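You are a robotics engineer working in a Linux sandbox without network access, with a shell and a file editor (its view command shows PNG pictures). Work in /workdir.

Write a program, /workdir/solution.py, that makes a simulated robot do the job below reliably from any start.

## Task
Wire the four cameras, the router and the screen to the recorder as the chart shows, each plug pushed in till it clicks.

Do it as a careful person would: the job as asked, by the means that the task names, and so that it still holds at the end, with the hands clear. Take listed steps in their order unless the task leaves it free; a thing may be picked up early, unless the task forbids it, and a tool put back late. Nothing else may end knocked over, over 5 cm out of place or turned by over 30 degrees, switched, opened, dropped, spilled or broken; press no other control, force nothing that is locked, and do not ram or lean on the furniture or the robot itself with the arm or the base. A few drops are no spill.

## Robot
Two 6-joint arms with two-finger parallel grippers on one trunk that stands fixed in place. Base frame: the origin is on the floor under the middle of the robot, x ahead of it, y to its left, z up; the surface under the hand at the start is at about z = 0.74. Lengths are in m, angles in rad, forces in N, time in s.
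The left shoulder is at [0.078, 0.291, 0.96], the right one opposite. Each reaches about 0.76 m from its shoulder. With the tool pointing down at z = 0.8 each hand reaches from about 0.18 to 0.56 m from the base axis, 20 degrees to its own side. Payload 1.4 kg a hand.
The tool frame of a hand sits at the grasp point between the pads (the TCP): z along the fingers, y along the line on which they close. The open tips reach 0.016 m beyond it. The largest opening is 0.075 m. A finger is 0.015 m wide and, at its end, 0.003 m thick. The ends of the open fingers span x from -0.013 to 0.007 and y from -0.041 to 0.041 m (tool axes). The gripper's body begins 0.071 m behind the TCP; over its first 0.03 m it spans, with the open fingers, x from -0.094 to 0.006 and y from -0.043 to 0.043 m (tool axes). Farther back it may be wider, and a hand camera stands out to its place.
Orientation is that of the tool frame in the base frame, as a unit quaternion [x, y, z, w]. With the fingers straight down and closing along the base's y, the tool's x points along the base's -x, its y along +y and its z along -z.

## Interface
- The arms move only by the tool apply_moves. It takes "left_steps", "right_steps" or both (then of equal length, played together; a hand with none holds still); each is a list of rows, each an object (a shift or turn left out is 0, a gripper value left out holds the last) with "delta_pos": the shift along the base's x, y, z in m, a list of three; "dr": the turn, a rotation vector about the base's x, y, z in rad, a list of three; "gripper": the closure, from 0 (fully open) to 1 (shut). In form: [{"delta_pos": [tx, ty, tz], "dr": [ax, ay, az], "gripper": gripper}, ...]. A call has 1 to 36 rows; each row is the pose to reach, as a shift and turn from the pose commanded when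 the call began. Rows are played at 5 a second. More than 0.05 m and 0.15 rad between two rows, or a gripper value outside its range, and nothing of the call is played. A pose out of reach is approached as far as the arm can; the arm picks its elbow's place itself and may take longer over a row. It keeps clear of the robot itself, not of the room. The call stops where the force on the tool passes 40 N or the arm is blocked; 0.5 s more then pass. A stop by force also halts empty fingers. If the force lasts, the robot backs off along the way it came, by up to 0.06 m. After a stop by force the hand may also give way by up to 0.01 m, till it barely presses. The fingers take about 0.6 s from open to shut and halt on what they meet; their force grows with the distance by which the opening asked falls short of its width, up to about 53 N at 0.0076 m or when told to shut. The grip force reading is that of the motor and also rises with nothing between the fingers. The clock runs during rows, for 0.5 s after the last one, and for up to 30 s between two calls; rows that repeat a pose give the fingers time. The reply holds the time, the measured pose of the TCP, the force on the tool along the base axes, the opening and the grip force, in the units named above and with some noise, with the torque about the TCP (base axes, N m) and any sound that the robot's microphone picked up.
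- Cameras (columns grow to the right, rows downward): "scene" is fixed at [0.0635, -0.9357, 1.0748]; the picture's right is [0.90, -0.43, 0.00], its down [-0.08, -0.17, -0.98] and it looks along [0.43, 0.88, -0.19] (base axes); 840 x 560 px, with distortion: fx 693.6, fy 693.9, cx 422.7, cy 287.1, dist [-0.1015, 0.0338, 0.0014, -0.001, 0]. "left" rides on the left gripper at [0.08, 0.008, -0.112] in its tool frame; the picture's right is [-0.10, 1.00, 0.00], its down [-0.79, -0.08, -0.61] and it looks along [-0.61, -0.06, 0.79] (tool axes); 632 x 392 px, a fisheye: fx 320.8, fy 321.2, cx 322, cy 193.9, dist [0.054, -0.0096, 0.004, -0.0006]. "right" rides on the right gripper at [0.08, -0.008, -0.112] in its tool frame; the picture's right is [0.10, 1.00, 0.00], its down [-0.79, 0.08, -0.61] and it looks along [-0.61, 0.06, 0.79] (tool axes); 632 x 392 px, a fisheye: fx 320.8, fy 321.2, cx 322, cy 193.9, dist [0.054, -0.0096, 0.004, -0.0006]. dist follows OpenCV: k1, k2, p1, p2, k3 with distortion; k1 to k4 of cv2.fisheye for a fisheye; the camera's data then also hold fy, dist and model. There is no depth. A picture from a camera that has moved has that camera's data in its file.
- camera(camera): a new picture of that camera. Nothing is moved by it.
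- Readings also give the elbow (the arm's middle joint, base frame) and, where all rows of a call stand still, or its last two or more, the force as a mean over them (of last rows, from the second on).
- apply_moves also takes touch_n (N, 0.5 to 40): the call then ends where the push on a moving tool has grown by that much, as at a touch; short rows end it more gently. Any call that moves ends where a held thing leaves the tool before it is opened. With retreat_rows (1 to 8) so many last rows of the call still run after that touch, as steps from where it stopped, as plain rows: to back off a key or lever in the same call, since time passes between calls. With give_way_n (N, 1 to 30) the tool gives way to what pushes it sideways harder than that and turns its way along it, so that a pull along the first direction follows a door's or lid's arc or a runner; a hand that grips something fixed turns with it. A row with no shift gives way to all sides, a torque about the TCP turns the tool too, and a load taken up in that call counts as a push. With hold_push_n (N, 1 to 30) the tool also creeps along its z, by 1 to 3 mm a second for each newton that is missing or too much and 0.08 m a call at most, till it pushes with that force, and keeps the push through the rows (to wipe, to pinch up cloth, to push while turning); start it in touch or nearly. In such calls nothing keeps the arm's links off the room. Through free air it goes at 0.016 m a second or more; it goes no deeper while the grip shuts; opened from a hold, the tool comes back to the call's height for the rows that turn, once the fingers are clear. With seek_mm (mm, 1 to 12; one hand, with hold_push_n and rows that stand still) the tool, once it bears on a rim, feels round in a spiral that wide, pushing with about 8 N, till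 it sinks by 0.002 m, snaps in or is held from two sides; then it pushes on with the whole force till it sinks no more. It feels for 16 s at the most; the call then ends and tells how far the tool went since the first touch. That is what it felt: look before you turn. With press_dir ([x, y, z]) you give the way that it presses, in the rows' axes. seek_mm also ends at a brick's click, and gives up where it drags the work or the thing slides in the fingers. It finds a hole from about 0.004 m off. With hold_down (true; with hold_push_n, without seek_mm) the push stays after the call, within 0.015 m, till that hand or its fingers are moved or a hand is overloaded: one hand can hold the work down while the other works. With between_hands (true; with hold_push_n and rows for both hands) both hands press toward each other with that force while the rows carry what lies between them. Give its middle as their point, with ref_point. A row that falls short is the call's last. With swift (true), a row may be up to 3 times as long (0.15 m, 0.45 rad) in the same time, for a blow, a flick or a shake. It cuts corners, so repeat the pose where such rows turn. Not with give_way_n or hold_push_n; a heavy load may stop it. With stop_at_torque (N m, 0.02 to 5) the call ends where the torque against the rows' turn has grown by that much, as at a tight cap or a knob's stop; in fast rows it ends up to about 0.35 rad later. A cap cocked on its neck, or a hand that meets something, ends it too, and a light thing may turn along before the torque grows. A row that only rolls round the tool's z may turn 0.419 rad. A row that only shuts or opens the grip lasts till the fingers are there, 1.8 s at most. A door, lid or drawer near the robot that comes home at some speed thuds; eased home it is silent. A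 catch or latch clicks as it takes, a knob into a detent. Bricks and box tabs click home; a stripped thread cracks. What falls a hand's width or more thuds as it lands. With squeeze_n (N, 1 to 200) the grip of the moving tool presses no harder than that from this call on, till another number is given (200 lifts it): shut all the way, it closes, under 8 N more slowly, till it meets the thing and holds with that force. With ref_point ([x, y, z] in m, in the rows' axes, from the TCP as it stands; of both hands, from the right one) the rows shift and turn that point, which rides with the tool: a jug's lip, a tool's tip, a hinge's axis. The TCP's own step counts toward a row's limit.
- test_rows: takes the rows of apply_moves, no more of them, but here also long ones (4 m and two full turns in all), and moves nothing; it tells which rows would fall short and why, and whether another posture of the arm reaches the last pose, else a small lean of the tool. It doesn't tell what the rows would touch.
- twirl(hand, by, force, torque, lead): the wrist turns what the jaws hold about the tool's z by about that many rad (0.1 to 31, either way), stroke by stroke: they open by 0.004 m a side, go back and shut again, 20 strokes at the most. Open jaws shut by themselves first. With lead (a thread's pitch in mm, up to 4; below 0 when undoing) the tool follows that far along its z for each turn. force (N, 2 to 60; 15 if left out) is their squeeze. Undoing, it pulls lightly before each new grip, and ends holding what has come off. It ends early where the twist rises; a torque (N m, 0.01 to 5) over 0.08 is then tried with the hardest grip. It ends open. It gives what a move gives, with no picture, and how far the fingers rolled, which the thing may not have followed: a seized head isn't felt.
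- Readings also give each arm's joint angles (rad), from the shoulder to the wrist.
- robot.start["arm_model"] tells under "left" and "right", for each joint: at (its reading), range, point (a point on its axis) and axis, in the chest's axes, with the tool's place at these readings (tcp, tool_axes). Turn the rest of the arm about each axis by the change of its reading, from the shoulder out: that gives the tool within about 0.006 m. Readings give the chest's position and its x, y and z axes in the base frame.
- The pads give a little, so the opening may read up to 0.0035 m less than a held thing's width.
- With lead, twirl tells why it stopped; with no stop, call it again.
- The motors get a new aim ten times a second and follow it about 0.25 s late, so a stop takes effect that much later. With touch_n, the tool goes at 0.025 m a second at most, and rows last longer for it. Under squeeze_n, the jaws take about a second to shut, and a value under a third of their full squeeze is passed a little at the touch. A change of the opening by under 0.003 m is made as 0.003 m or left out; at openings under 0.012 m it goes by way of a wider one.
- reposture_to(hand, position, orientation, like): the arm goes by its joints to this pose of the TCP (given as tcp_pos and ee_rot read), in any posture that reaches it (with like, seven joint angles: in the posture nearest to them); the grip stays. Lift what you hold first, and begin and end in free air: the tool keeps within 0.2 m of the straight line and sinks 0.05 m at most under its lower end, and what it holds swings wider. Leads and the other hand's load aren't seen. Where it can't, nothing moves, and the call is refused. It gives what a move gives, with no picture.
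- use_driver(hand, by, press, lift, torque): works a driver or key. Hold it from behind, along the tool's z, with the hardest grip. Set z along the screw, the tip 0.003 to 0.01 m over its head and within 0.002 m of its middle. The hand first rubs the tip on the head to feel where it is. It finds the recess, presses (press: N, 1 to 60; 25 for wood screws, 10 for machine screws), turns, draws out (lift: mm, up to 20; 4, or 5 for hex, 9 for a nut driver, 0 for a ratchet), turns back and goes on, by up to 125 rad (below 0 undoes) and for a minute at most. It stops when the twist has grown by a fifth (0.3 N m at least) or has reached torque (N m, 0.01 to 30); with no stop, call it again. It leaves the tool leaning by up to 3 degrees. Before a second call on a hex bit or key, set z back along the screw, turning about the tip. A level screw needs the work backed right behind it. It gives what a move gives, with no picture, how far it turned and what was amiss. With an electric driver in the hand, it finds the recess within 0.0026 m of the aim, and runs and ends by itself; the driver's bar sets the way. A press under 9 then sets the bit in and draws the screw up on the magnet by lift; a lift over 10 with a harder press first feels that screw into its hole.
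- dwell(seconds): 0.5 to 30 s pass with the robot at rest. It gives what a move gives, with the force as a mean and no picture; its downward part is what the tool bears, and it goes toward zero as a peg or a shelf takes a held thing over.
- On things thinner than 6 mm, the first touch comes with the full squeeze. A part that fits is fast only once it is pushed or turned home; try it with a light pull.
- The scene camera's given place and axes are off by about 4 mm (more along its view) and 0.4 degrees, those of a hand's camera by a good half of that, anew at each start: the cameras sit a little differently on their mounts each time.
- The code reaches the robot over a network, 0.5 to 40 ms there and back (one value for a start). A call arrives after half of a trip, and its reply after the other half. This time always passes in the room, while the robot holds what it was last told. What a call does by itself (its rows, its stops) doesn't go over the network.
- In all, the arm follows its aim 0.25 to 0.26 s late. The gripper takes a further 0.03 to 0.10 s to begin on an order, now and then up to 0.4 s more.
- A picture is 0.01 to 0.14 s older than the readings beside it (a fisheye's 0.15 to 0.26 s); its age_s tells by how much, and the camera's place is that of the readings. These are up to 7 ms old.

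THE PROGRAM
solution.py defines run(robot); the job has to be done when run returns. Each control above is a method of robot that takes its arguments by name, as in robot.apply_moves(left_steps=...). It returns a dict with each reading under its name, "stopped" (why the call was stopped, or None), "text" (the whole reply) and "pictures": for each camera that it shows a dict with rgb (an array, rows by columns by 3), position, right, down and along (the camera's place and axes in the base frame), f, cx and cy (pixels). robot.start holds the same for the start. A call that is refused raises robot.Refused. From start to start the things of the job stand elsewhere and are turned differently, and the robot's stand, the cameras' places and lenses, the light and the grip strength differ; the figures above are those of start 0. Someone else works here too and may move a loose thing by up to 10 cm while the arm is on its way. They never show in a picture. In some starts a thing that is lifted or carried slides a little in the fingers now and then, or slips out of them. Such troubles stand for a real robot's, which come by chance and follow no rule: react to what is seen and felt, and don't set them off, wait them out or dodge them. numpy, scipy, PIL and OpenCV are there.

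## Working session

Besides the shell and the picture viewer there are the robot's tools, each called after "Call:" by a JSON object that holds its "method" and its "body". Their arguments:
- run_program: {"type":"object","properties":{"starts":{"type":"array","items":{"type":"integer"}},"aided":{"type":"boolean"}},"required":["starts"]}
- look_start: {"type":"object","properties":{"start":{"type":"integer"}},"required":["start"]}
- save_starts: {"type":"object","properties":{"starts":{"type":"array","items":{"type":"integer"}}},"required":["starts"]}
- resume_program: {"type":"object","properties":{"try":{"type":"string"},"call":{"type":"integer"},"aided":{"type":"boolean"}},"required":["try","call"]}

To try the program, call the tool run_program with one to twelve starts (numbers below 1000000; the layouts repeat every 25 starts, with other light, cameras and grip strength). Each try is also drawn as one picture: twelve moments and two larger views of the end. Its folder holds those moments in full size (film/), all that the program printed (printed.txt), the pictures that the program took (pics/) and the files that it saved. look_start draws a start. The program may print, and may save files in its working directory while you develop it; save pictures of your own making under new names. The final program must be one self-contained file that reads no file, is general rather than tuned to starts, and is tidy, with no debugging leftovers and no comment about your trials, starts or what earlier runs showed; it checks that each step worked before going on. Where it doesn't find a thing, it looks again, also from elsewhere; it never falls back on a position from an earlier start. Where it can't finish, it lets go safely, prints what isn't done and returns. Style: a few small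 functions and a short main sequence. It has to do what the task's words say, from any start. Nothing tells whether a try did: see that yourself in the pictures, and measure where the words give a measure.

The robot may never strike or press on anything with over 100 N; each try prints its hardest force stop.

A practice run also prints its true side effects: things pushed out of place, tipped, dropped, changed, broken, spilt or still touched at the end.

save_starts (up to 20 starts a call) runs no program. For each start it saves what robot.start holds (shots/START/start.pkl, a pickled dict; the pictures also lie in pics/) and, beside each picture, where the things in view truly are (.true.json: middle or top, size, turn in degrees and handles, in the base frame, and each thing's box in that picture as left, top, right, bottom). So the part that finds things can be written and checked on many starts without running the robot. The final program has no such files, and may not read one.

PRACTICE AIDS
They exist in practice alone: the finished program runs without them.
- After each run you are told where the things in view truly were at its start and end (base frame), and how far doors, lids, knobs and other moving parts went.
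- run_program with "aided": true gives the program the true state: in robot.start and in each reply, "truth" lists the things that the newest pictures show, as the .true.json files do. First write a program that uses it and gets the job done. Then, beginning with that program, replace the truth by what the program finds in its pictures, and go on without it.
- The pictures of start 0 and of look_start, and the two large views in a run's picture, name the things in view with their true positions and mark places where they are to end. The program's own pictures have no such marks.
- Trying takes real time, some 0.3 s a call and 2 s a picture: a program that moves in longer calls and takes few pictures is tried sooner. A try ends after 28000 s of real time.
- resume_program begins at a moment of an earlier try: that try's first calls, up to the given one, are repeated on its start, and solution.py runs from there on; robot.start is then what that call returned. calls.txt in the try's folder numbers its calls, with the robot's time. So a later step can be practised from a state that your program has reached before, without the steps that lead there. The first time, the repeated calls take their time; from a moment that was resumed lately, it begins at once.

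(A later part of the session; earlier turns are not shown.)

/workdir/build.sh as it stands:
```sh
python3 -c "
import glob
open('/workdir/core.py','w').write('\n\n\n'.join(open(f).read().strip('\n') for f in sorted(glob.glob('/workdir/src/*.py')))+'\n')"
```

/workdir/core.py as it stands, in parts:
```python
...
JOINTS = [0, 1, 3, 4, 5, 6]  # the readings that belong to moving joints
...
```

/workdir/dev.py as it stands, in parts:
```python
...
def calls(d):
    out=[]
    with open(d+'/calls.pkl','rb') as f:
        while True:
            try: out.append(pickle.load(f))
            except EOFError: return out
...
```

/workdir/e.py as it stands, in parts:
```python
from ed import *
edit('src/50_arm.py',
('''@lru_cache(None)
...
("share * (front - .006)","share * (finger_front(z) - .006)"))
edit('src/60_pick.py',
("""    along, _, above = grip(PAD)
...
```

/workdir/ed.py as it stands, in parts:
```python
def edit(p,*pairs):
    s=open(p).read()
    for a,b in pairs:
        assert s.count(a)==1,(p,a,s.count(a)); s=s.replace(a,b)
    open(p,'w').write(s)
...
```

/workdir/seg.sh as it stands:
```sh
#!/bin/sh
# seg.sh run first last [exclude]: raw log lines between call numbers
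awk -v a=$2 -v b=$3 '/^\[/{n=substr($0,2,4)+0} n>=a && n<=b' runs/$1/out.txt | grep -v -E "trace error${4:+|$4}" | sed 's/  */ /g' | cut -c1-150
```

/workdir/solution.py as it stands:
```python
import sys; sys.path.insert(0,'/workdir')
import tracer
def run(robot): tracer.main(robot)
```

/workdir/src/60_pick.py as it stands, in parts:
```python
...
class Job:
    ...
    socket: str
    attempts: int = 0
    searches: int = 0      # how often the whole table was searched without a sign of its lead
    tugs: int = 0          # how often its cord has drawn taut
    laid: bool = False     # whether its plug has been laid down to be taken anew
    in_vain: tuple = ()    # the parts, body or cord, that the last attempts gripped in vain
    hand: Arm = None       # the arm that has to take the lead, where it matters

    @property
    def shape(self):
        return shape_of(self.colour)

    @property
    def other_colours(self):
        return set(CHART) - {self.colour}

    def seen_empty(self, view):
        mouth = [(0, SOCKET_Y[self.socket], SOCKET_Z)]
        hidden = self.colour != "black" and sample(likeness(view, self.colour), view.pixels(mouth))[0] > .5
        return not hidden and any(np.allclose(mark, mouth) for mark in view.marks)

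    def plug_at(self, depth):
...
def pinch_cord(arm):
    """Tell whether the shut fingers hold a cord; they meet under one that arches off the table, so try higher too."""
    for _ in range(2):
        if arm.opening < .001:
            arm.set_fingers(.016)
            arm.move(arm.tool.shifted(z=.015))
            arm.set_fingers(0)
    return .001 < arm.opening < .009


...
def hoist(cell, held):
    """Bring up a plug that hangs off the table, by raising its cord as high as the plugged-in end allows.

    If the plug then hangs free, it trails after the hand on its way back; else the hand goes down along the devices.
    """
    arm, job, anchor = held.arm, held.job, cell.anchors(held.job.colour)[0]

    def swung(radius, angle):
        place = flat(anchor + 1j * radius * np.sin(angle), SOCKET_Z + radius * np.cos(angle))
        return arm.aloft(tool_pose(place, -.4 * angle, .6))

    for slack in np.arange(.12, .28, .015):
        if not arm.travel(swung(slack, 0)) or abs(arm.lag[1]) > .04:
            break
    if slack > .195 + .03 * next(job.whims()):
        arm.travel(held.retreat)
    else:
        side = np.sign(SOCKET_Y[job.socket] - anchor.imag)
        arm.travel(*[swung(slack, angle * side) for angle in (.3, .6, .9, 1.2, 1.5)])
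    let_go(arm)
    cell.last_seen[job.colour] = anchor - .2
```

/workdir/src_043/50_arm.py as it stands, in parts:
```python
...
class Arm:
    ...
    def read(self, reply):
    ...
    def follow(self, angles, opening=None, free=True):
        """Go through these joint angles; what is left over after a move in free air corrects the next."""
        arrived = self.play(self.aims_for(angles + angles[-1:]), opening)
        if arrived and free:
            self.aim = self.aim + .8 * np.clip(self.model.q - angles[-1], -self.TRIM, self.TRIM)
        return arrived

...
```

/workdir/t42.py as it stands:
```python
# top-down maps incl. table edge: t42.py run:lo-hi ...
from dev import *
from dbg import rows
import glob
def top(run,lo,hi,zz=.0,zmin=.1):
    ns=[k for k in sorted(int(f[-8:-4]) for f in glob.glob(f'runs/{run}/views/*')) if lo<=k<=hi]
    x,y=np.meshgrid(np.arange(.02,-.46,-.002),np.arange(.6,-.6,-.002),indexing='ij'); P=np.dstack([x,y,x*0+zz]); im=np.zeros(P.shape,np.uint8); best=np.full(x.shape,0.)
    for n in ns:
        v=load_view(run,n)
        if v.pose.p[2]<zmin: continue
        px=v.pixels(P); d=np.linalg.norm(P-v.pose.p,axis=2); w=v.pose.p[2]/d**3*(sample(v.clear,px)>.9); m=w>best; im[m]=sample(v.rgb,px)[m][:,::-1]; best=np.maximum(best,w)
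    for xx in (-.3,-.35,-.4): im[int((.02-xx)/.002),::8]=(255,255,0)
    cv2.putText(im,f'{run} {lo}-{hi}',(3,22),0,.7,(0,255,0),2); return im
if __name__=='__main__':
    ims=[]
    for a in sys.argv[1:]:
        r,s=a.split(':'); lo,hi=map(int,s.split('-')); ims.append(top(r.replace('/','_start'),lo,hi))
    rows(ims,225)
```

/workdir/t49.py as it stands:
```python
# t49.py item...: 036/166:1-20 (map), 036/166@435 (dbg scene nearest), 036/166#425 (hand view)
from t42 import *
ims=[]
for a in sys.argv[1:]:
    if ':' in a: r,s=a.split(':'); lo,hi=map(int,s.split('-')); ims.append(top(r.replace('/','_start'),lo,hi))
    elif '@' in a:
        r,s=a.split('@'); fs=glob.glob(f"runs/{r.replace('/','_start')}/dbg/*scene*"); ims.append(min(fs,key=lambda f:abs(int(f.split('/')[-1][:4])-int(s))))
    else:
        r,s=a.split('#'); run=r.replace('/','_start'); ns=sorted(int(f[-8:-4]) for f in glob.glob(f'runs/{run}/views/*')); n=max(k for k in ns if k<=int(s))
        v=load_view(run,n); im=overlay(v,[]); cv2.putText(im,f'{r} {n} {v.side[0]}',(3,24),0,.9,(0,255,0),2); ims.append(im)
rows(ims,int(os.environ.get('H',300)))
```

```bash
cd /workdir; cut -c1-220 runs/049_start212/out.txt | grep -v "spot .* \[\]" | sed -n '7,200p' | grep -vE "push|slip"; ls runs/049_start212/dbg | grep scene
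```

```text
[  24 1367.3] ===== 0 ('red', '4') {} resume at 24
[  71 1443.4] cord end red [-488.5 -394.8    6.5] -150
[  71 1443.4] grasp r at [-489. -395.] -150 q0.00 IND -251 t0.30 rev l0 w0 o42 leeway 0.32 room 0.098 hazard 13.3
[  71 1443.4] travel failed right [-270.1 -271.1   90. ] ypr[-162.3   14.3 -180. ]
[  74 1450.5] no grasp
[  77 1456.3] down [ 1.4 -0.6  2.2] tipz 0.6 [-2.0, 0.9, 3.6] gap 33
[  78 1457.8] shut 0.0029 52.5 pad [-249.7    0.7   -0.8] tilt 0.29 tipz 0.4
[  78 1457.8] pinch True 0.0029 z 5
[  88 1476.4]    off [ -26. -182.    5.   27.    4.  -26.] [0.3, -1.5, 1.7] tcp [-241.9 -269.8   59.6]
[  90 1479.6]    off [  -5. -126.  -33.  -18.   -0.   -5.] [0.3, 0.2, -1.9] tcp [-213.6 -264.6  121.7]
[  90 1479.6] let go 21.8 [-213.6 -264.6  121.7]
[  90 1479.6] HOISTED
[  92 1481.4]    off [ 11. -78. -39.  -4.  -1.  30.] [-2.0, 1.5, -0.3] tcp [-185.1 -316.4  164.3]
[  93 1481.4] spot red marks 7 ['[-240.2 -206.7    6.3] 37 q0.77']
[  93 1481.4] grasp r at [-240. -207.] 37 q0.77 D -4 t0.45  l0.35 w0.3 o31 leeway 0.21 room 0.106 hazard 1.3
[  94 1486.4]    off [-65. -97. -14.  27. -54. -46.] [2.0, -1.7, 0.6] tcp [-229.  -210.9  114.4]
[  95 1486.4] spot red marks 5 ['[-240.  -206.3    6.3] 38 q0.76']
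[  95 1486.4] grasp r at [-240. -206.] 38 q0.76 D -4 t0.45  l0.35 w0.3 o27 leeway 0.23 room 0.106 hazard 1.5
[  96 1490.8]    off [-48. -56.   1.  13. -42.   2.] [0.6, -1.8, 1.8] tcp [-224.  -224.4   59.9]
[  97 1490.8] refined [-240.7 -207.3    8.4] ypr[38.2  2.7 13.8] 0.65 marks 0
[  98 1494.0]    off [-42. -54.  15. -11. -18.   5.] [1.0, -1.0, 2.0] tcp [-232.  -222.    30.5]
[  99 1495.4]    off [-43. -51.  12.  -1. -15.   1.] [-0.6, -0.6, 1.0] tcp [-236.7 -219.7   27.1]
[ 100 1496.7] shut 0.0 40.3 pad [-1.7 -0.  10.8] tilt 0.45 tipz 9.2
[ 100 1496.7] setback the fingers did not close on the lead alone
red lead to 4: the fingers did not close on the lead alone
[ 102 1500.1]    off [-30. -53.   7. -21.  -3.  -2.] [0.0, 0.5, -2.1] tcp [-223.6 -223.5   72.8]
[ 102 1500.1] let go 22.0 [-223.6 -223.5   72.8]
[ 104 1503.7] spot red marks 3 ['[-244.9 -197.6    6.4] 43 q0.57']
[ 106 1505.9] spot red marks 4 ['[-244.2 -194.2    6.4] 47 q0.81']
[ 106 1505.9] grasp r at [-244. -194.] 47 q0.81 D -4 t0.45  l0.15 w0.3 o37 leeway 0.22 room 0.130 hazard 0.4
[ 108 1510.4] spot red marks 0 ['[-242.9 -192.4    6.2] 45 q0.72']
[ 108 1510.4] grasp r at [-243. -192.] 45 q0.72 IND -38 t-0.30  l0 w0 o42 leeway 0.40 room 0.110 hazard 0.8
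[ 111 1517.8] down [-2.2  0.6  1.7] tipz -0.2 [-3.2, 0.0, 2.0] gap 40
[ 112 1519.1] shut 0.0112 52.5 pad [-40.2   0.2  -1.3] tilt -0.30 tipz -0.4
[ 112 1519.1] pinch False 0.0112 z 5
[ 112 1519.1] setback the fingers did not close on the lead alone
red lead to 4: the fingers did not close on the lead alone
[ 114 1522.3] let go 11.4 [-265.4 -215.2   51.5]
[ 116 1525.9] spot red marks 2 ['[-244.9 -195.7    6.4] 46 q0.75']
[ 116 1525.9] grasp r at [-245. -196.] 46 q0.75 D 0 t0.58  l0.15 w0.3 o37 leeway 0.13 room 0.133 hazard 0.0
[ 118 1532.1] spot red marks 0 ['[-243.2 -191.4    6. ] 44 q0.64']
[ 118 1532.1] grasp r at [-243. -191.] 44 q0.64 D -4 t0.45  l0.15 w0.3 o27 leeway 0.16 room 0.128 hazard 1.3
[ 120 1536.2] refined [-244.3 -192.2    8.1] ypr[45.6 -3.4 14.3] 0.58 marks 0
[ 123 1541.2] shut 0.0123 53.0 pad [ 0.3 -0.   3.8] tilt 0.45 tipz 4.4
[ 124 1542.9] meet [-190.3 -155.7  129.3] ypr[ 90.4 -22.9  -0.5] width 12.3 pad [ 0.3 -0.   3.8] tilt 0.45
[ 133 1557.4] nose True 10.4 [30.  -2.5  5.6]
[ 138 1566.0] measure 0.67 [-2.1 -1.6 -6.2] [-0.  -4.8 -0.2] pad [2.8 3.9 6.2] tilt 0.67
[ 140 1570.1] anew 14.6 [-1.  -1.4 -3.5]
[ 143 1578.7] REGRIP True
[ 149 1585.7] measure 0.71 [-1.5  0.4 -4.5] [ 0.1 -2.8  0.3] pad [ 1.9 -0.4  4.7] tilt 0.71
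[ 149 1585.7] FAILED 4
[ 149 1585.7] way down [-159.4  -66.2   18.5] 34 room 42
[ 153 1591.5] way down [-159.4  -91.2   18.5] 34 room 50
[ 158 1600.2] let go 14.8 [-152.   -86.4   62.3]
[ 158 1600.2] laid [-148.6  -83.6   48. ] ypr[34.3  5.8  0.4]
[ 158 1600.2] END real 367 cpu 28 missing {'4'}
0091_scene_hoist.jpg
```

```bash
cd /workdir && grep -n "class Logged" -A32 dev.py; python3 - <<'EOF'
import pickle
C=pickle.load(open('runs/049_start212/calls.pkl','rb')) if False else None
f=open('runs/049_start212/calls.pkl','rb'); C=[]
while True:
    try: C.append(pickle.load(f))
    except EOFError: break
print(len(C),type(C[0]),[type(x) for x in C[0]] if not isinstance(C[0],dict) else C[0].keys())
print(C[84])
EOF
```

```text
24:class Logged:
25-    """Development wrapper: records every call and reply."""
26-    def __init__(s,robot):
27-        s.robot=robot; s.start=robot.start; s.Refused=robot.Refused; s.n=0; s.t=0; s.moved=0; s.n0=0
28-        s.f=open('calls.pkl','wb'); s.dump(('start',{},robot.start))
29-    def dump(s,c):
30-        r=dict(c[2]); r['pictures']={k:{**p,'rgb':None} for k,p in r.get('pictures',{}).items()}
31-        pickle.dump((c[0],c[1],r),s.f); s.f.flush()
32-    def __getattr__(s,name):
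33-        def f(**kw):
34-            r=getattr(s.robot,name)(**kw); s.n+=1; s.dump((name,kw,r)); s.t=r.get('t',s.t)
35-            if name!='camera': s.moved=s.n
36-            e={k:v for k,v in extra(r).items() if k not in('t','taken','stops so far') and not k.startswith('stopped in') and v}
37-            if e: print(f'   [#{s.n+s.n0} t={s.t}]',e)
38-            return r
39-        return f
40-def calls(d):
41-    out=[]
42-    with open(d+'/calls.pkl','rb') as f:
43-        while True:
44-            try: out.append(pickle.load(f))
45-            except EOFError: return out
46-def load_view(run,n):
47-    d=pickle.load(open(f'/workdir/runs/{run}/views/{n:04d}.pkl','rb'))
48-    v=View(dict(rgb=cv2.imdecode(d['png'],1),f=d['focal'][0],fy=d['focal'][1],cx=d['centre'][0],cy=d['centre'][1],dist=d['lens']),Pose(*d['pose']),Pose(*d['mount']),d['opening']); v.marks=d['marks']; v.side=d['side']
49-    return v
159 <class 'tuple'> [<class 'str'>, <class 'dict'>, <class 'dict'>]
('apply_moves', {'right_steps': [{'delta_pos': [-5.2194994682064344e-05, 0.0009344922098067365, 0.009660356103453616], 'dr': [0.013388799886755084, -0.001757967573450881, -0.011333318772813707]}, {'delta_pos': [-0.00021184546748231892, 0.0011829853440102345, 0.014651870623483165], 'dr': [0.01721956177474567, -0.003120423587541132, -0.012892434225136746]}, {'delta_pos': [-0.0002871267081211437, 0.0012439628328533292, 0.016316753868445], 'dr': [0.018207724333931072, -0.003578507758197025, -0.012999253926953298]}, {'delta_pos': [-0.0002871267081211437, 0.0012439628328533292, 0.016316753868445], 'dr': [0.018207724333931072, -0.003578507758197025, -0.012999253926953298]}]}, {'stopped': None, 'text': "t: 1469.2\nleft_tcp_pos: [0.2982, 0.4214, 0.973]\nleft_ee_rot: [-0.134, 0.986, 0.018, 0.099]\nleft_ft_force: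 [-1.1, -0.9, -1.4]\nleft_wrist_torque: [0.05, -0.02, 0.04]\nleft_width: 0.05\nleft_grasp_force: 0.1\nleft_joint angles: [-0.459, -0.037, 0.0, 1.874, 1.107, 1.541, -0.185]\nleft_elbow: [0.069, 0.304, 1.2241]\nright_tcp_pos: [0.4172, -0.2981, 0.9645]\nright_ee_rot: [0.025, 0.958, 0.013, 0.285]\nright_ft_force: [-0.6, -1.0, -4.3]\nright_wrist_torque: [-0.03, 0.0, 0.04]\nright_width: 0.0029\nright_grasp_force: 53.5\nright_joint angles: [-0.009, -0.026, 0.0, 1.972, 0.618, 1.555, 0.049]\nright_elbow: [0.0731, -0.3001, 1.224]\nright joints allow a turn about the tool's z of: [2.094, -2.094]\nchest position: [-0.0, -0.0, 0.96]\nchest axes: [[1.0, 0.0, 0.0], [0.0, 1.0, 0.0], [0.0, 0.0, 1.0]]", 't': 1469.2, 'left_tcp_pos': [0.2982, 0.4214, 0.973], 'left_ee_rot': [-0.134, 0.986, 0.018, 0.099], 'left_ft_force': [-1.1, -0.9, -1.4], 'left_wrist_torque': [0.05, -0.02, 0.04], 'left_width': 0.05, 'left_grasp_force': 0.1, 'left_joint angles': [-0.459, -0.037, 0.0, 1.874, 1.107, 1.541, -0.185], 'left_elbow': [0.069, 0.304, 1.2241], 'right_tcp_pos': [0.4172, -0.2981, 0.9645], 'right_ee_rot': [0.025, 0.958, 0.013, 0.285], 'right_ft_force': [-0.6, -1.0, -4.3], 'right_wrist_torque': [-0.03, 0.0, 0.04], 'right_width': 0.0029, 'right_grasp_force': 53.5, 'right_joint angles': [-0.009, -0.026, 0.0, 1.972, 0.618, 1.555, 0.049], 'right_elbow': [0.0731, -0.3001, 1.224], "right joints allow a turn about the tool's z of": [2.094, -2.094], 'chest position': [-0.0, -0.0, 0.96], 'chest axes': [[1.0, 0.0, 0.0], [0.0, 1.0, 0.0], [0.0, 0.0, 1.0]], 'pictures': {}})
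```

```bash
cd /workdir && cat > t58.py <<'EOF'
# commanded (summed) against read position: t58.py run side lo hi
from dev import *
C=calls('runs/'+sys.argv[1]); side=sys.argv[2]; lo,hi=map(int,sys.argv[3:5]); cmd=None
for n,(name,kw,r) in enumerate(C):
    if n<lo or n>hi or side+'_steps' not in kw: continue
    p=np.array(r[side+'_tcp_pos'])
    cmd=p if cmd is None else cmd+kw[side+'_steps'][-1]['delta_pos']
    print(n,r['t'],len(kw[side+'_steps']),'pos',(p*1000).round(),'cmd-pos',((cmd-p)*1000).round(),r[side+'_ft_force'],r[side+'_width'],r['stopped'],np.array(r[side+'_joint angles'])[JOINTS].round(2).tolist())
EOF
python3 t58.py 049_start212 right 74 100; echo; python3 t58.py 047_start212 right 84 105
```

```text
75 1452.7 7 pos [ 230. -258.  783.] cmd-pos [0. 0. 0.] [-0.1, -0.1, 2.4] 0.042 None [0.25, 0.46, 2.26, 0.74, 1.58, -0.01]
76 1455.0 9 pos [ 230. -257.  759.] cmd-pos [ 0.  0. -1.] [0.6, -0.4, 3.9] 0.042 None [0.25, 0.54, 2.27, 0.65, 1.57, -0.01]
77 1456.3 4 pos [ 231. -259.  759.] cmd-pos [ 9. -2. -3.] [-2.0, 0.9, 3.6] 0.0422 None [0.24, 0.55, 2.26, 0.65, 1.57, -0.01]
78 1457.8 3 pos [ 232. -258.  759.] cmd-pos [ 8. -2. -3.] [-2.9, 1.2, 4.1] 0.0029 None [0.24, 0.55, 2.26, 0.65, 1.57, -0.02]
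79 1460.2 9 pos [ 279. -242.  799.] cmd-pos [11.  1.  7.] [-1.3, -0.8, -2.3] 0.0029 None [0.25, 0.54, 2.01, 0.89, 1.57, 0.0]
80 1463.7 15 pos [ 418. -299.  906.] cmd-pos [ 5. -1.  6.] [3.5, 0.5, 1.5] 0.0029 None [-0.01, 0.03, 2.16, 0.36, 1.56, 0.05]
81 1465.0 4 pos [ 421. -300.  922.] cmd-pos [ 7. -1. 12.] [-0.3, 0.6, -2.1] 0.0029 None [-0.01, 0.01, 2.13, 0.41, 1.55, 0.04]
82 1466.6 5 pos [ 418. -301.  936.] cmd-pos [ 8. -0. 13.] [0.3, 0.5, -2.9] 0.0029 None [-0.02, -0.01, 2.08, 0.48, 1.55, 0.05]
83 1467.9 4 pos [ 419. -299.  951.] cmd-pos [ 8.  0. 14.] [-0.5, -0.6, -3.6] 0.0029 None [-0.01, -0.02, 2.02, 0.55, 1.56, 0.04]
84 1469.2 4 pos [ 417. -298.  964.] cmd-pos [10.  0. 17.] [-0.6, -1.0, -4.3] 0.0029 None [-0.01, -0.03, 1.97, 0.62, 1.56, 0.05]
85 1470.6 4 pos [ 414. -301.  977.] cmd-pos [14. -1. 22.] [-0.6, 1.1, -5.7] 0.0029 None [-0.02, -0.03, 1.92, 0.69, 1.55, 0.04]
86 1471.9 4 pos [ 407. -299.  985.] cmd-pos [24.  0. 34.] [-1.8, 0.2, -8.9] 0.0029 None [-0.01, -0.03, 1.88, 0.76, 1.56, 0.05]
87 1473.2 4 pos [ 406. -299.  990.] cmd-pos [33. -1. 52.] [-2.5, 0.7, -16.3] 0.0029 None [-0.02, -0.01, 1.83, 0.82, 1.55, 0.04]
88 1476.4 13 pos [ 253. -259.  798.] cmd-pos [-1. -2.  0.] [0.3, -1.5, 1.7] 0.0029 None [0.22, 0.34, 2.27, 0.7, 1.58, -0.04]
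89 1477.7 3 pos [ 251. -260.  797.] cmd-pos [ 1. -1.  1.] [0.5, -0.5, 1.2] 0.0338 None [0.22, 0.34, 2.28, 0.7, 1.58, -0.04]
90 1479.6 7 pos [ 282. -255.  861.] cmd-pos [ 7. -1.  7.] [0.3, 0.2, -1.9] 0.0338 None [0.21, 0.11, 2.2, 0.83, 1.58, -0.04]
92 1481.4 6 pos [ 312. -307.  904.] cmd-pos [ 4. -1.  2.] [-2.0, 1.5, -0.3] 0.075 None [-0.04, 0.16, 1.96, 1.04, 1.56, 0.04]
94 1486.4 12 pos [ 266. -200.  854.] cmd-pos [2. 2. 2.] [2.0, -1.7, 0.6] 0.06 None [0.4, -0.16, 2.48, 0.53, 1.39, -0.47]
96 1490.8 9 pos [ 275. -214.  803.] cmd-pos [-0.  1. -0.] [0.6, -1.8, 1.8] 0.027 None [0.05, 0.17, 2.49, 0.38, 0.95, -0.7]
98 1494.0 13 pos [ 266. -211.  773.] cmd-pos [-1. -1.  0.] [1.0, -1.0, 2.0] 0.027 None [0.09, 0.25, 2.56, 0.22, 0.98, -0.68]
99 1495.4 4 pos [ 261. -209.  770.] cmd-pos [ 0. -0.  0.] [-0.6, -0.6, 1.0] 0.027 None [0.1, 0.26, 2.57, 0.2, 0.98, -0.66]
100 1496.7 3 pos [ 261. -208.  772.] cmd-pos [-0. -2. -2.] [-0.6, -0.8, 4.1] 0.0 None [0.1, 0.26, 2.57, 0.2, 0.97, -0.66]

84 1464.1 4 pos [ 399. -261.  943.] cmd-pos [0. 0. 0.] [2.0, 0.9, -1.8] 0.0027 None [0.12, 0.02, 1.97, 0.69, 1.57, -0.03]
86 1466.7 6 pos [ 369. -275.  915.] cmd-pos [-6.  2. -6.] [3.3, 0.8, 0.8] 0.0027 None [0.08, 0.0, 2.09, 0.7, 1.46, -0.38]
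87 1468.4 6 pos [ 336. -283.  888.] cmd-pos [-5.  2. -5.] [3.3, 0.5, 0.6] 0.0027 None [0.04, -0.02, 2.21, 0.71, 1.36, -0.72]
88 1470.1 6 pos [ 305. -286.  864.] cmd-pos [-5.  3. -6.] [3.2, 1.0, -0.4] 0.0027 None [0.0, -0.04, 2.33, 0.73, 1.26, -1.08]
89 1471.9 6 pos [ 278. -282.  843.] cmd-pos [-9.  4. -6.] [2.3, -0.2, -0.5] 0.0027 None [-0.04, -0.05, 2.44, 0.73, 1.17, -1.42]
90 1473.4 5 pos [ 275. -281.  833.] cmd-pos [-26.   9.  -8.] [4.4, 0.0, -1.8] 0.0027 None [-0.06, -0.06, 2.5, 0.69, 1.12, -1.66]
92 1476.1 6 pos [ 271. -255.  790.] cmd-pos [-41.   9. -11.] [5.4, -2.4, 1.2] 0.0027 None [0.04, 0.07, 2.6, 0.42, 1.1, -1.54]
93 1477.4 4 pos [ 277. -236.  778.] cmd-pos [-49.   8. -12.] [5.6, -5.1, 0.9] 0.0027 None [0.14, 0.11, 2.63, 0.27, 1.12, -1.42]
94 1480.0 10 pos [ 278. -233.  764.] cmd-pos [-60.   9. -13.] [5.8, -4.0, 1.7] 0.0027 None [0.15, 0.18, 2.65, 0.18, 1.12, -1.42]
95 1481.3 3 pos [ 262. -234.  760.] cmd-pos [-44.  10.  -9.] [3.7, -3.5, 1.0] 0.0342 None [0.16, 0.18, 2.67, 0.2, 1.12, -1.42]
96 1483.0 6 pos [ 269. -232.  800.] cmd-pos [-22.   9.  -5.] [3.1, -1.8, -3.5] 0.034 None [0.16, 0.0, 2.62, 0.4, 1.12, -1.42]
97 1488.2 23 pos [ 272. -305.  878.] cmd-pos [-3. -0. -6.] [-1.4, 0.4, -0.9] 0.0749 None [-0.09, 0.14, 2.13, 0.99, 1.48, -0.0]
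99 1489.8 5 pos [ 266. -306.  882.] cmd-pos [-5.  2. -7.] [3.6, -1.5, 0.5] 0.0749 None [-0.09, -0.15, 2.35, 0.79, 1.5, -0.0]
101 1491.5 5 pos [ 304. -308.  878.] cmd-pos [ 1.  1. -6.] [-3.1, -0.1, -0.4] 0.0749 None [-0.08, -0.11, 2.33, 0.65, 1.51, 0.0]
103 1493.5 7 pos [ 273. -181.  879.] cmd-pos [-2.  3. -6.] [-2.8, -1.9, -1.1] 0.0749 None [0.38, 0.23, 2.01, 1.02, 1.5, 0.44]
105 1495.2 5 pos [ 270. -186.  883.] cmd-pos [-4.  2. -7.] [3.2, -0.2, -0.4] 0.0749 None [0.45, -0.01, 2.21, 0.83, 1.62, 0.49]
```

```bash
cd /workdir && cat > tmp/e1.py <<'EOF'
from ed import *
edit('src/50_arm.py',
('''        if arrived and free:
''','''        if arrived and free and not self.holds_cord:
'''),
('''    @property
    def shoulder(self):''','''    @property
    def holds_cord(self):
        return .001 < self.opening < .009

    @property
    def shoulder(self):'''))
edit('src/60_pick.py',('''    return .001 < arm.opening < .009
''','''    return arm.holds_cord
'''),('slack > .195','slack > .19'))
edit('src/62_haul.py',('if arm.opening < .001:','if not arm.holds_cord:'))
EOF
python3 -c "exec(open('tmp/e1.py').read())" && sh build.sh && python3 smoke.py -l | tail -3; ./seg.sh 037_start185 400 470 'spot' | cut -c1-200 | head -70
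```

```text
[ 411 610.8] hauling True [-183.9 191.9 23.5] 0.0027 [ -3. 12. 3. -10. 11. 5.]
[ 413 614.1] let go 21.7 [-179.7 190.4 60.5]
[ 413 614.1] HAULED left
[ 413 614.1] ===== 9 ('yellow', 'YARD') {} resume at 413
[ 415 618.0] grasp l at [-162. -46.] -67 q0.72 D -4 t0.76 l0 w0 o34 leeway 0.74 room 0.080 hazard 2.5
[ 417 621.9] grasp l at [-162. -46.] -65 q0.70 D -4 t0.76 l0 w0 o34 leeway 0.69 room 0.080 hazard 1.6
[ 419 626.3] refined [-162.2 -46.1 6.3] ypr[-64.8 -1.8 -0.4] 0.57 marks 4
[ 421 630.1] shut 0.0153 56.1 pad [-4.4 -0. 1.5] tilt 0.76 tipz 2.2
[ 428 638.7] measure 0.65 [ 0.2 -0. 1. ] [ 0.1 -0.7 -0.4] pad [-4.6 -0. 0.6] tilt 0.75
[ 437 652.5] push 0 nose [-12.3 364.2 47.5] ang [ 0.2 -0.4 0.2] [3.0, -0.7, -0.8]
[ 438 653.6] push 0 nose [-12.6 364.4 47. ] ang [ 0. -0. 0.] [2.3, -0.6, -0.9]
[ 438 653.6] drawn None [-12.6 -0.6 2. ]
[ 444 660.5] measure 0.52 [ 0.4 -0. 0.8] [ 0.1 0.4 -0.3] pad [-4.7 -0. 0.6] tilt 0.77
[ 451 670.8] push 0 nose [-14. 363.8 49. ] ang [-0.1 0.3 -0.2] [3.8, -0.2, -1.4]
[ 452 672.0] push 0 nose [-16.6 363.4 46.7] ang [-0.1 0.7 -0.1] [0.5, 0.3, -2.5]
[ 452 672.0] drawn None [-16.6 -1.6 1.7]
[ 458 678.8] measure 0.46 [ 0.3 -0.1 0.7] [ 0.2 0.8 -0.7] pad [-4.7 0. 0.7] tilt 0.77
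[ 465 689.1] push 0 nose [-10.9 365.6 49.9] ang [ 0.3 -0.4 -0.1] [2.6, -0.5, -0.4]
[ 466 690.2] push 0 nose [-12.8 365.4 48.4] ang [-0. 0.5 -0. ] [0.0, -0.6, -1.8]
[ 466 690.2] drawn None [-12.8 0.4 3.4]
[ 466 690.2] FAILED YARD
[ 466 690.2] way down [-135.4 28.7 18.5] -34 room 48smoke ok
```

```bash
cd /workdir && python3 t58.py 037_start185 left 428 452; ls runs/037_start185/views | sed -n '/0428/,/0452/p' | tr '\n' ' '; H=392 python3 t49.py 037/185#428 037/185#434 037/185#436 037/185#450; ./seg.sh 037_start185 466 800 'spot|push|slip' | cut -c1-160 | grep -E "felt|shut|PLUG|FAIL|enter"
```

```text
429 640.7 6 pos [402.   1. 847.] cmd-pos [0. 0. 0.] [2.9, -3.3, -0.6] 0.015 None [0.74, 0.49, 1.8, 0.31, 1.63, 0.03]
430 642.4 6 pos [420. 107. 847.] cmd-pos [ 0.  3. -3.] [3.6, -3.3, -0.3] 0.015 None [0.52, 0.29, 2.14, 0.08, 1.65, 0.03]
431 644.1 6 pos [418. 217. 843.] cmd-pos [ 0.  0. -2.] [3.9, -2.0, -1.2] 0.015 None [0.25, 0.13, 2.41, -0.12, 1.62, -0.01]
432 645.9 6 pos [416. 315. 840.] cmd-pos [ 1.  0. -3.] [2.5, -0.7, -1.2] 0.015 None [-0.02, 0.08, 2.56, -0.3, 1.59, -0.05]
433 647.6 6 pos [440. 313. 803.] cmd-pos [ 6. -1. -4.] [-3.6, 1.8, 1.7] 0.015 None [-0.02, 0.3, 2.48, -0.43, 1.59, -0.05]
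435 650.6 12 pos [446. 316. 793.] cmd-pos [40. -0. 22.] [-13.2, 1.0, 3.3] 0.015 None [-0.02, 0.36, 2.38, -0.31, 1.6, -0.06]
437 652.5 6 pos [444. 326. 810.] cmd-pos [ 2.  1. -0.] [3.0, -0.7, -0.8] 0.015 None [-0.05, 0.29, 2.48, -0.45, 1.58, -0.08]
438 653.6 3 pos [444. 325. 809.] cmd-pos [ 3.  0. -0.] [2.3, -0.6, -0.9] 0.015 None [-0.05, 0.29, 2.48, -0.45, 1.58, -0.08]
439 655.4 6 pos [411. 326. 844.] cmd-pos [3. 2. 1.] [0.0, -0.8, -3.0] 0.015 None [-0.06, 0.06, 2.53, -0.22, 1.59, -0.08]
440 657.1 6 pos [369. 327. 842.] cmd-pos [ 2.  2. -1.] [0.5, -1.6, -3.1] 0.015 None [-0.06, 0.01, 2.46, 0.12, 1.6, -0.09]
441 658.6 5 pos [337. 327. 837.] cmd-pos [ 0.  2. -3.] [-1.2, -0.8, -0.3] 0.015 None [-0.06, 0.01, 2.43, 0.31, 1.61, -0.1]
443 660.5 6 pos [333. 327. 851.] cmd-pos [-1.  0. -5.] [2.8, -1.3, -0.7] 0.015 None [-0.09, -0.09, 2.47, 0.32, 1.5, -0.35]
445 662.5 6 pos [374. 323. 835.] cmd-pos [-1. -1. -9.] [0.5, 1.0, 1.3] 0.015 None [-0.06, 0.01, 2.52, -0.0, 1.54, -0.21]
446 664.2 6 pos [413. 316. 832.] cmd-pos [-1. -1. -9.] [1.4, 0.3, 1.4] 0.015 None [-0.03, 0.1, 2.57, -0.34, 1.59, -0.06]
447 666.0 6 pos [443. 317. 802.] cmd-pos [ 2. -2. -5.] [-3.0, 0.5, 1.3] 0.015 None [-0.02, 0.32, 2.5, -0.49, 1.6, -0.06]
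449 669.0 12 pos [447. 318. 795.] cmd-pos [33. -4. 18.] [-8.9, -0.7, 1.4] 0.015 None [-0.02, 0.36, 2.41, -0.37, 1.61, -0.06]
451 670.8 6 pos [443. 326. 811.] cmd-pos [ 1.  1. -3.] [3.8, -0.2, -1.4] 0.015 None [-0.06, 0.28, 2.49, -0.45, 1.57, -0.09]
452 672.0 3 pos [440. 325. 809.] cmd-pos [ 0.  1. -4.] [0.5, 0.3, -2.5] 0.015 None [-0.06, 0.28, 2.49, -0.44, 1.57, -0.08]
0428.pkl 0434.pkl 0436.pkl 0442.pkl 0444.pkl 0448.pkl 0450.pkl 0456.pkl 0458.pkl 0462.pkl 0464.pkl 0471.pkl 0478.pkl 0480.pkl 0482.pkl 0484.pkl 0486.pkl 0488.pkl 0490.pkl 0497.pkl 0500.pkl 0506.pkl 0508.pkl 0514.pkl 0516.pkl 0520.pkl 0522.pkl 0528.pkl 0530.pkl 0534.pkl 0536.pkl 0544.pkl 0551.pkl 0553.pkl 0555.pkl 0557.pkl 0559.pkl 0561.pkl 0563.pkl 0570.pkl 0573.pkl 0579.pkl 0581.pkl 0587.pkl 0589.pkl 0593.pkl 0595.pkl 0601.pkl 0603.pkl 0607.pkl 0609.pkl 0616.pkl 0623.pkl 0625.pkl 0627.pkl 0629.pkl 0631.pkl 0633.pkl 0635.pkl 0637.pkl 0639.pkl 0646.pkl 0648.pkl 0654.pkl 0656.pkl 0662.pkl 0664.pkl 0668.pkl 0670.pkl 0676.pkl 0678.pkl 0682.pkl 0684.pkl 0691.pkl 0698.pkl 0700.pkl 0702.pkl 0704.pkl 0706.pkl 0708.pkl 0710.pkl 0718.pkl 0721.pkl 0725.pkl 0727.pkl 0736.pkl 0746.pkl 0748.pkl 0754.pkl 0756.pkl 0758.pkl 0760.pkl 0762.pkl 0764.pkl 0766.pkl 0768.pkl 0770.pkl 0775.pkl 0777.pkl 0779.pkl 0781.pkl 0788.pkl 0790.pkl 0794.pkl 0796.pkl 0798.pkl 0800.pkl 0802.pkl 0804.pkl 0806.pkl 0808.pkl 0810.pkl 0812.pkl 0817.pkl 0819.pkl 0821.pkl 0823.pkl 0825.pkl 0827.pkl 0829.pkl 0857.pkl 0860.pkl 0862.pkl 0889.pkl 0891.pkl 0893.pkl 0900.pkl 0903.pkl 0909.pkl 0911.pkl 0913.pkl 0915.pkl 0917.pkl 0919.pkl 0921.pkl 0926.pkl 0928.pkl 0930.pkl 0932.pkl 0934.pkl 0940.pkl 0943.pkl 0948.pkl 0950.pkl 0952.pkl 0954.pkl 0956.pkl 0958.pkl 0960.pkl 0965.pkl 0968.pkl 0970.pkl 0972.pkl 0974.pkl 0977.pkl 0979.pkl 0981.pkl 0983.pkl [ 466 690.2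] FAILED YARD
[ 492 730.5] shut 0.0156 56.0 pad [ 0.3 -0. -1. ] tilt 0.76 tipz 0.6
[ 538 791.6] FAILED YARD
[ 565 835.9] shut 0.0156 55.7 pad [-1.3 -0. 3.1] tilt 0.76 tipz 0.4
[ 611 897.2] FAILED YARD
[ 641 945.2] shut 0.016 55.8 pad [-0.7 -0. 1.1] tilt 0.76 tipz 0.3
[ 686 1004.9] FAILED YARD
[ 713 1049.0] shut 0.0153 55.7 pad [-3. -0. 1.2] tilt 0.76 tipz -0.1
[ 756 1109.7] felt 0.7
[ 763 1120.5] enter True (0, 0.001) [4.1 1.2 0.8] [-10.2, 1.0, 4.9]
[ 775 1130.7] PLUGGED YARD
[ 783 1145.3] shut 0.0153 56.4 pad [-0.2 -0. 0.4] tilt 0.68 tipz 0.3
[ 796 1163.0] felt -0.0
```

View /workdir/tmp/a.png

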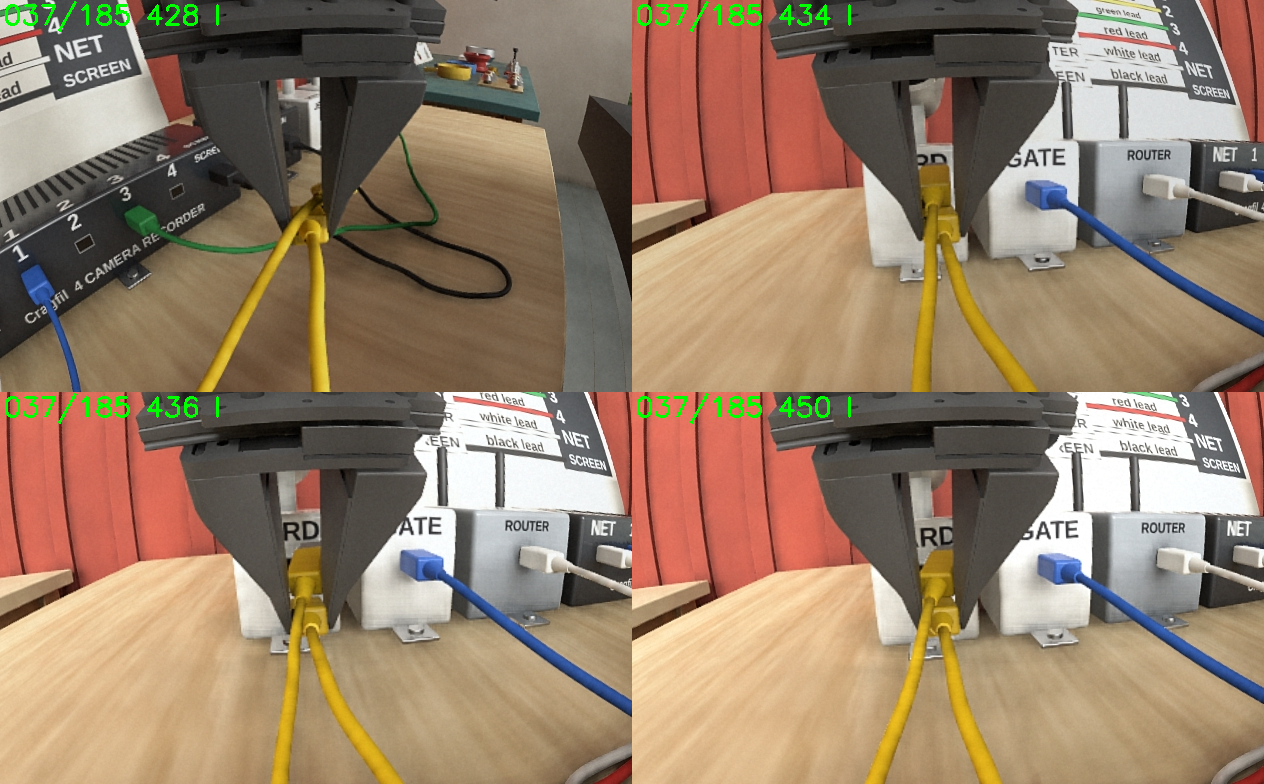

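```bash
cd /workdir && sh build.sh && python3 smoke.py -l && cp core.py solution.py && rm -rf src_050 && cp -r src src_050 && python3 -m pyflakes solution.py 2>/dev/null; awk 'length>120' solution.py | wc -l; grep -nE "open\(|import " solution.py; wc -l solution.py
```

```text
0
7:from collections import Counter
8:from dataclasses import dataclass, replace
9:from functools import cached_property, lru_cache
10:from itertools import combinations, pairwise, product
12:import cv2
13:import numpy as np
14:from scipy.ndimage import maximum_filter1d
15:from scipy.spatial import cKDTree
16:from scipy.spatial.transform import Rotation
2041 solution.py
smoke ok
```

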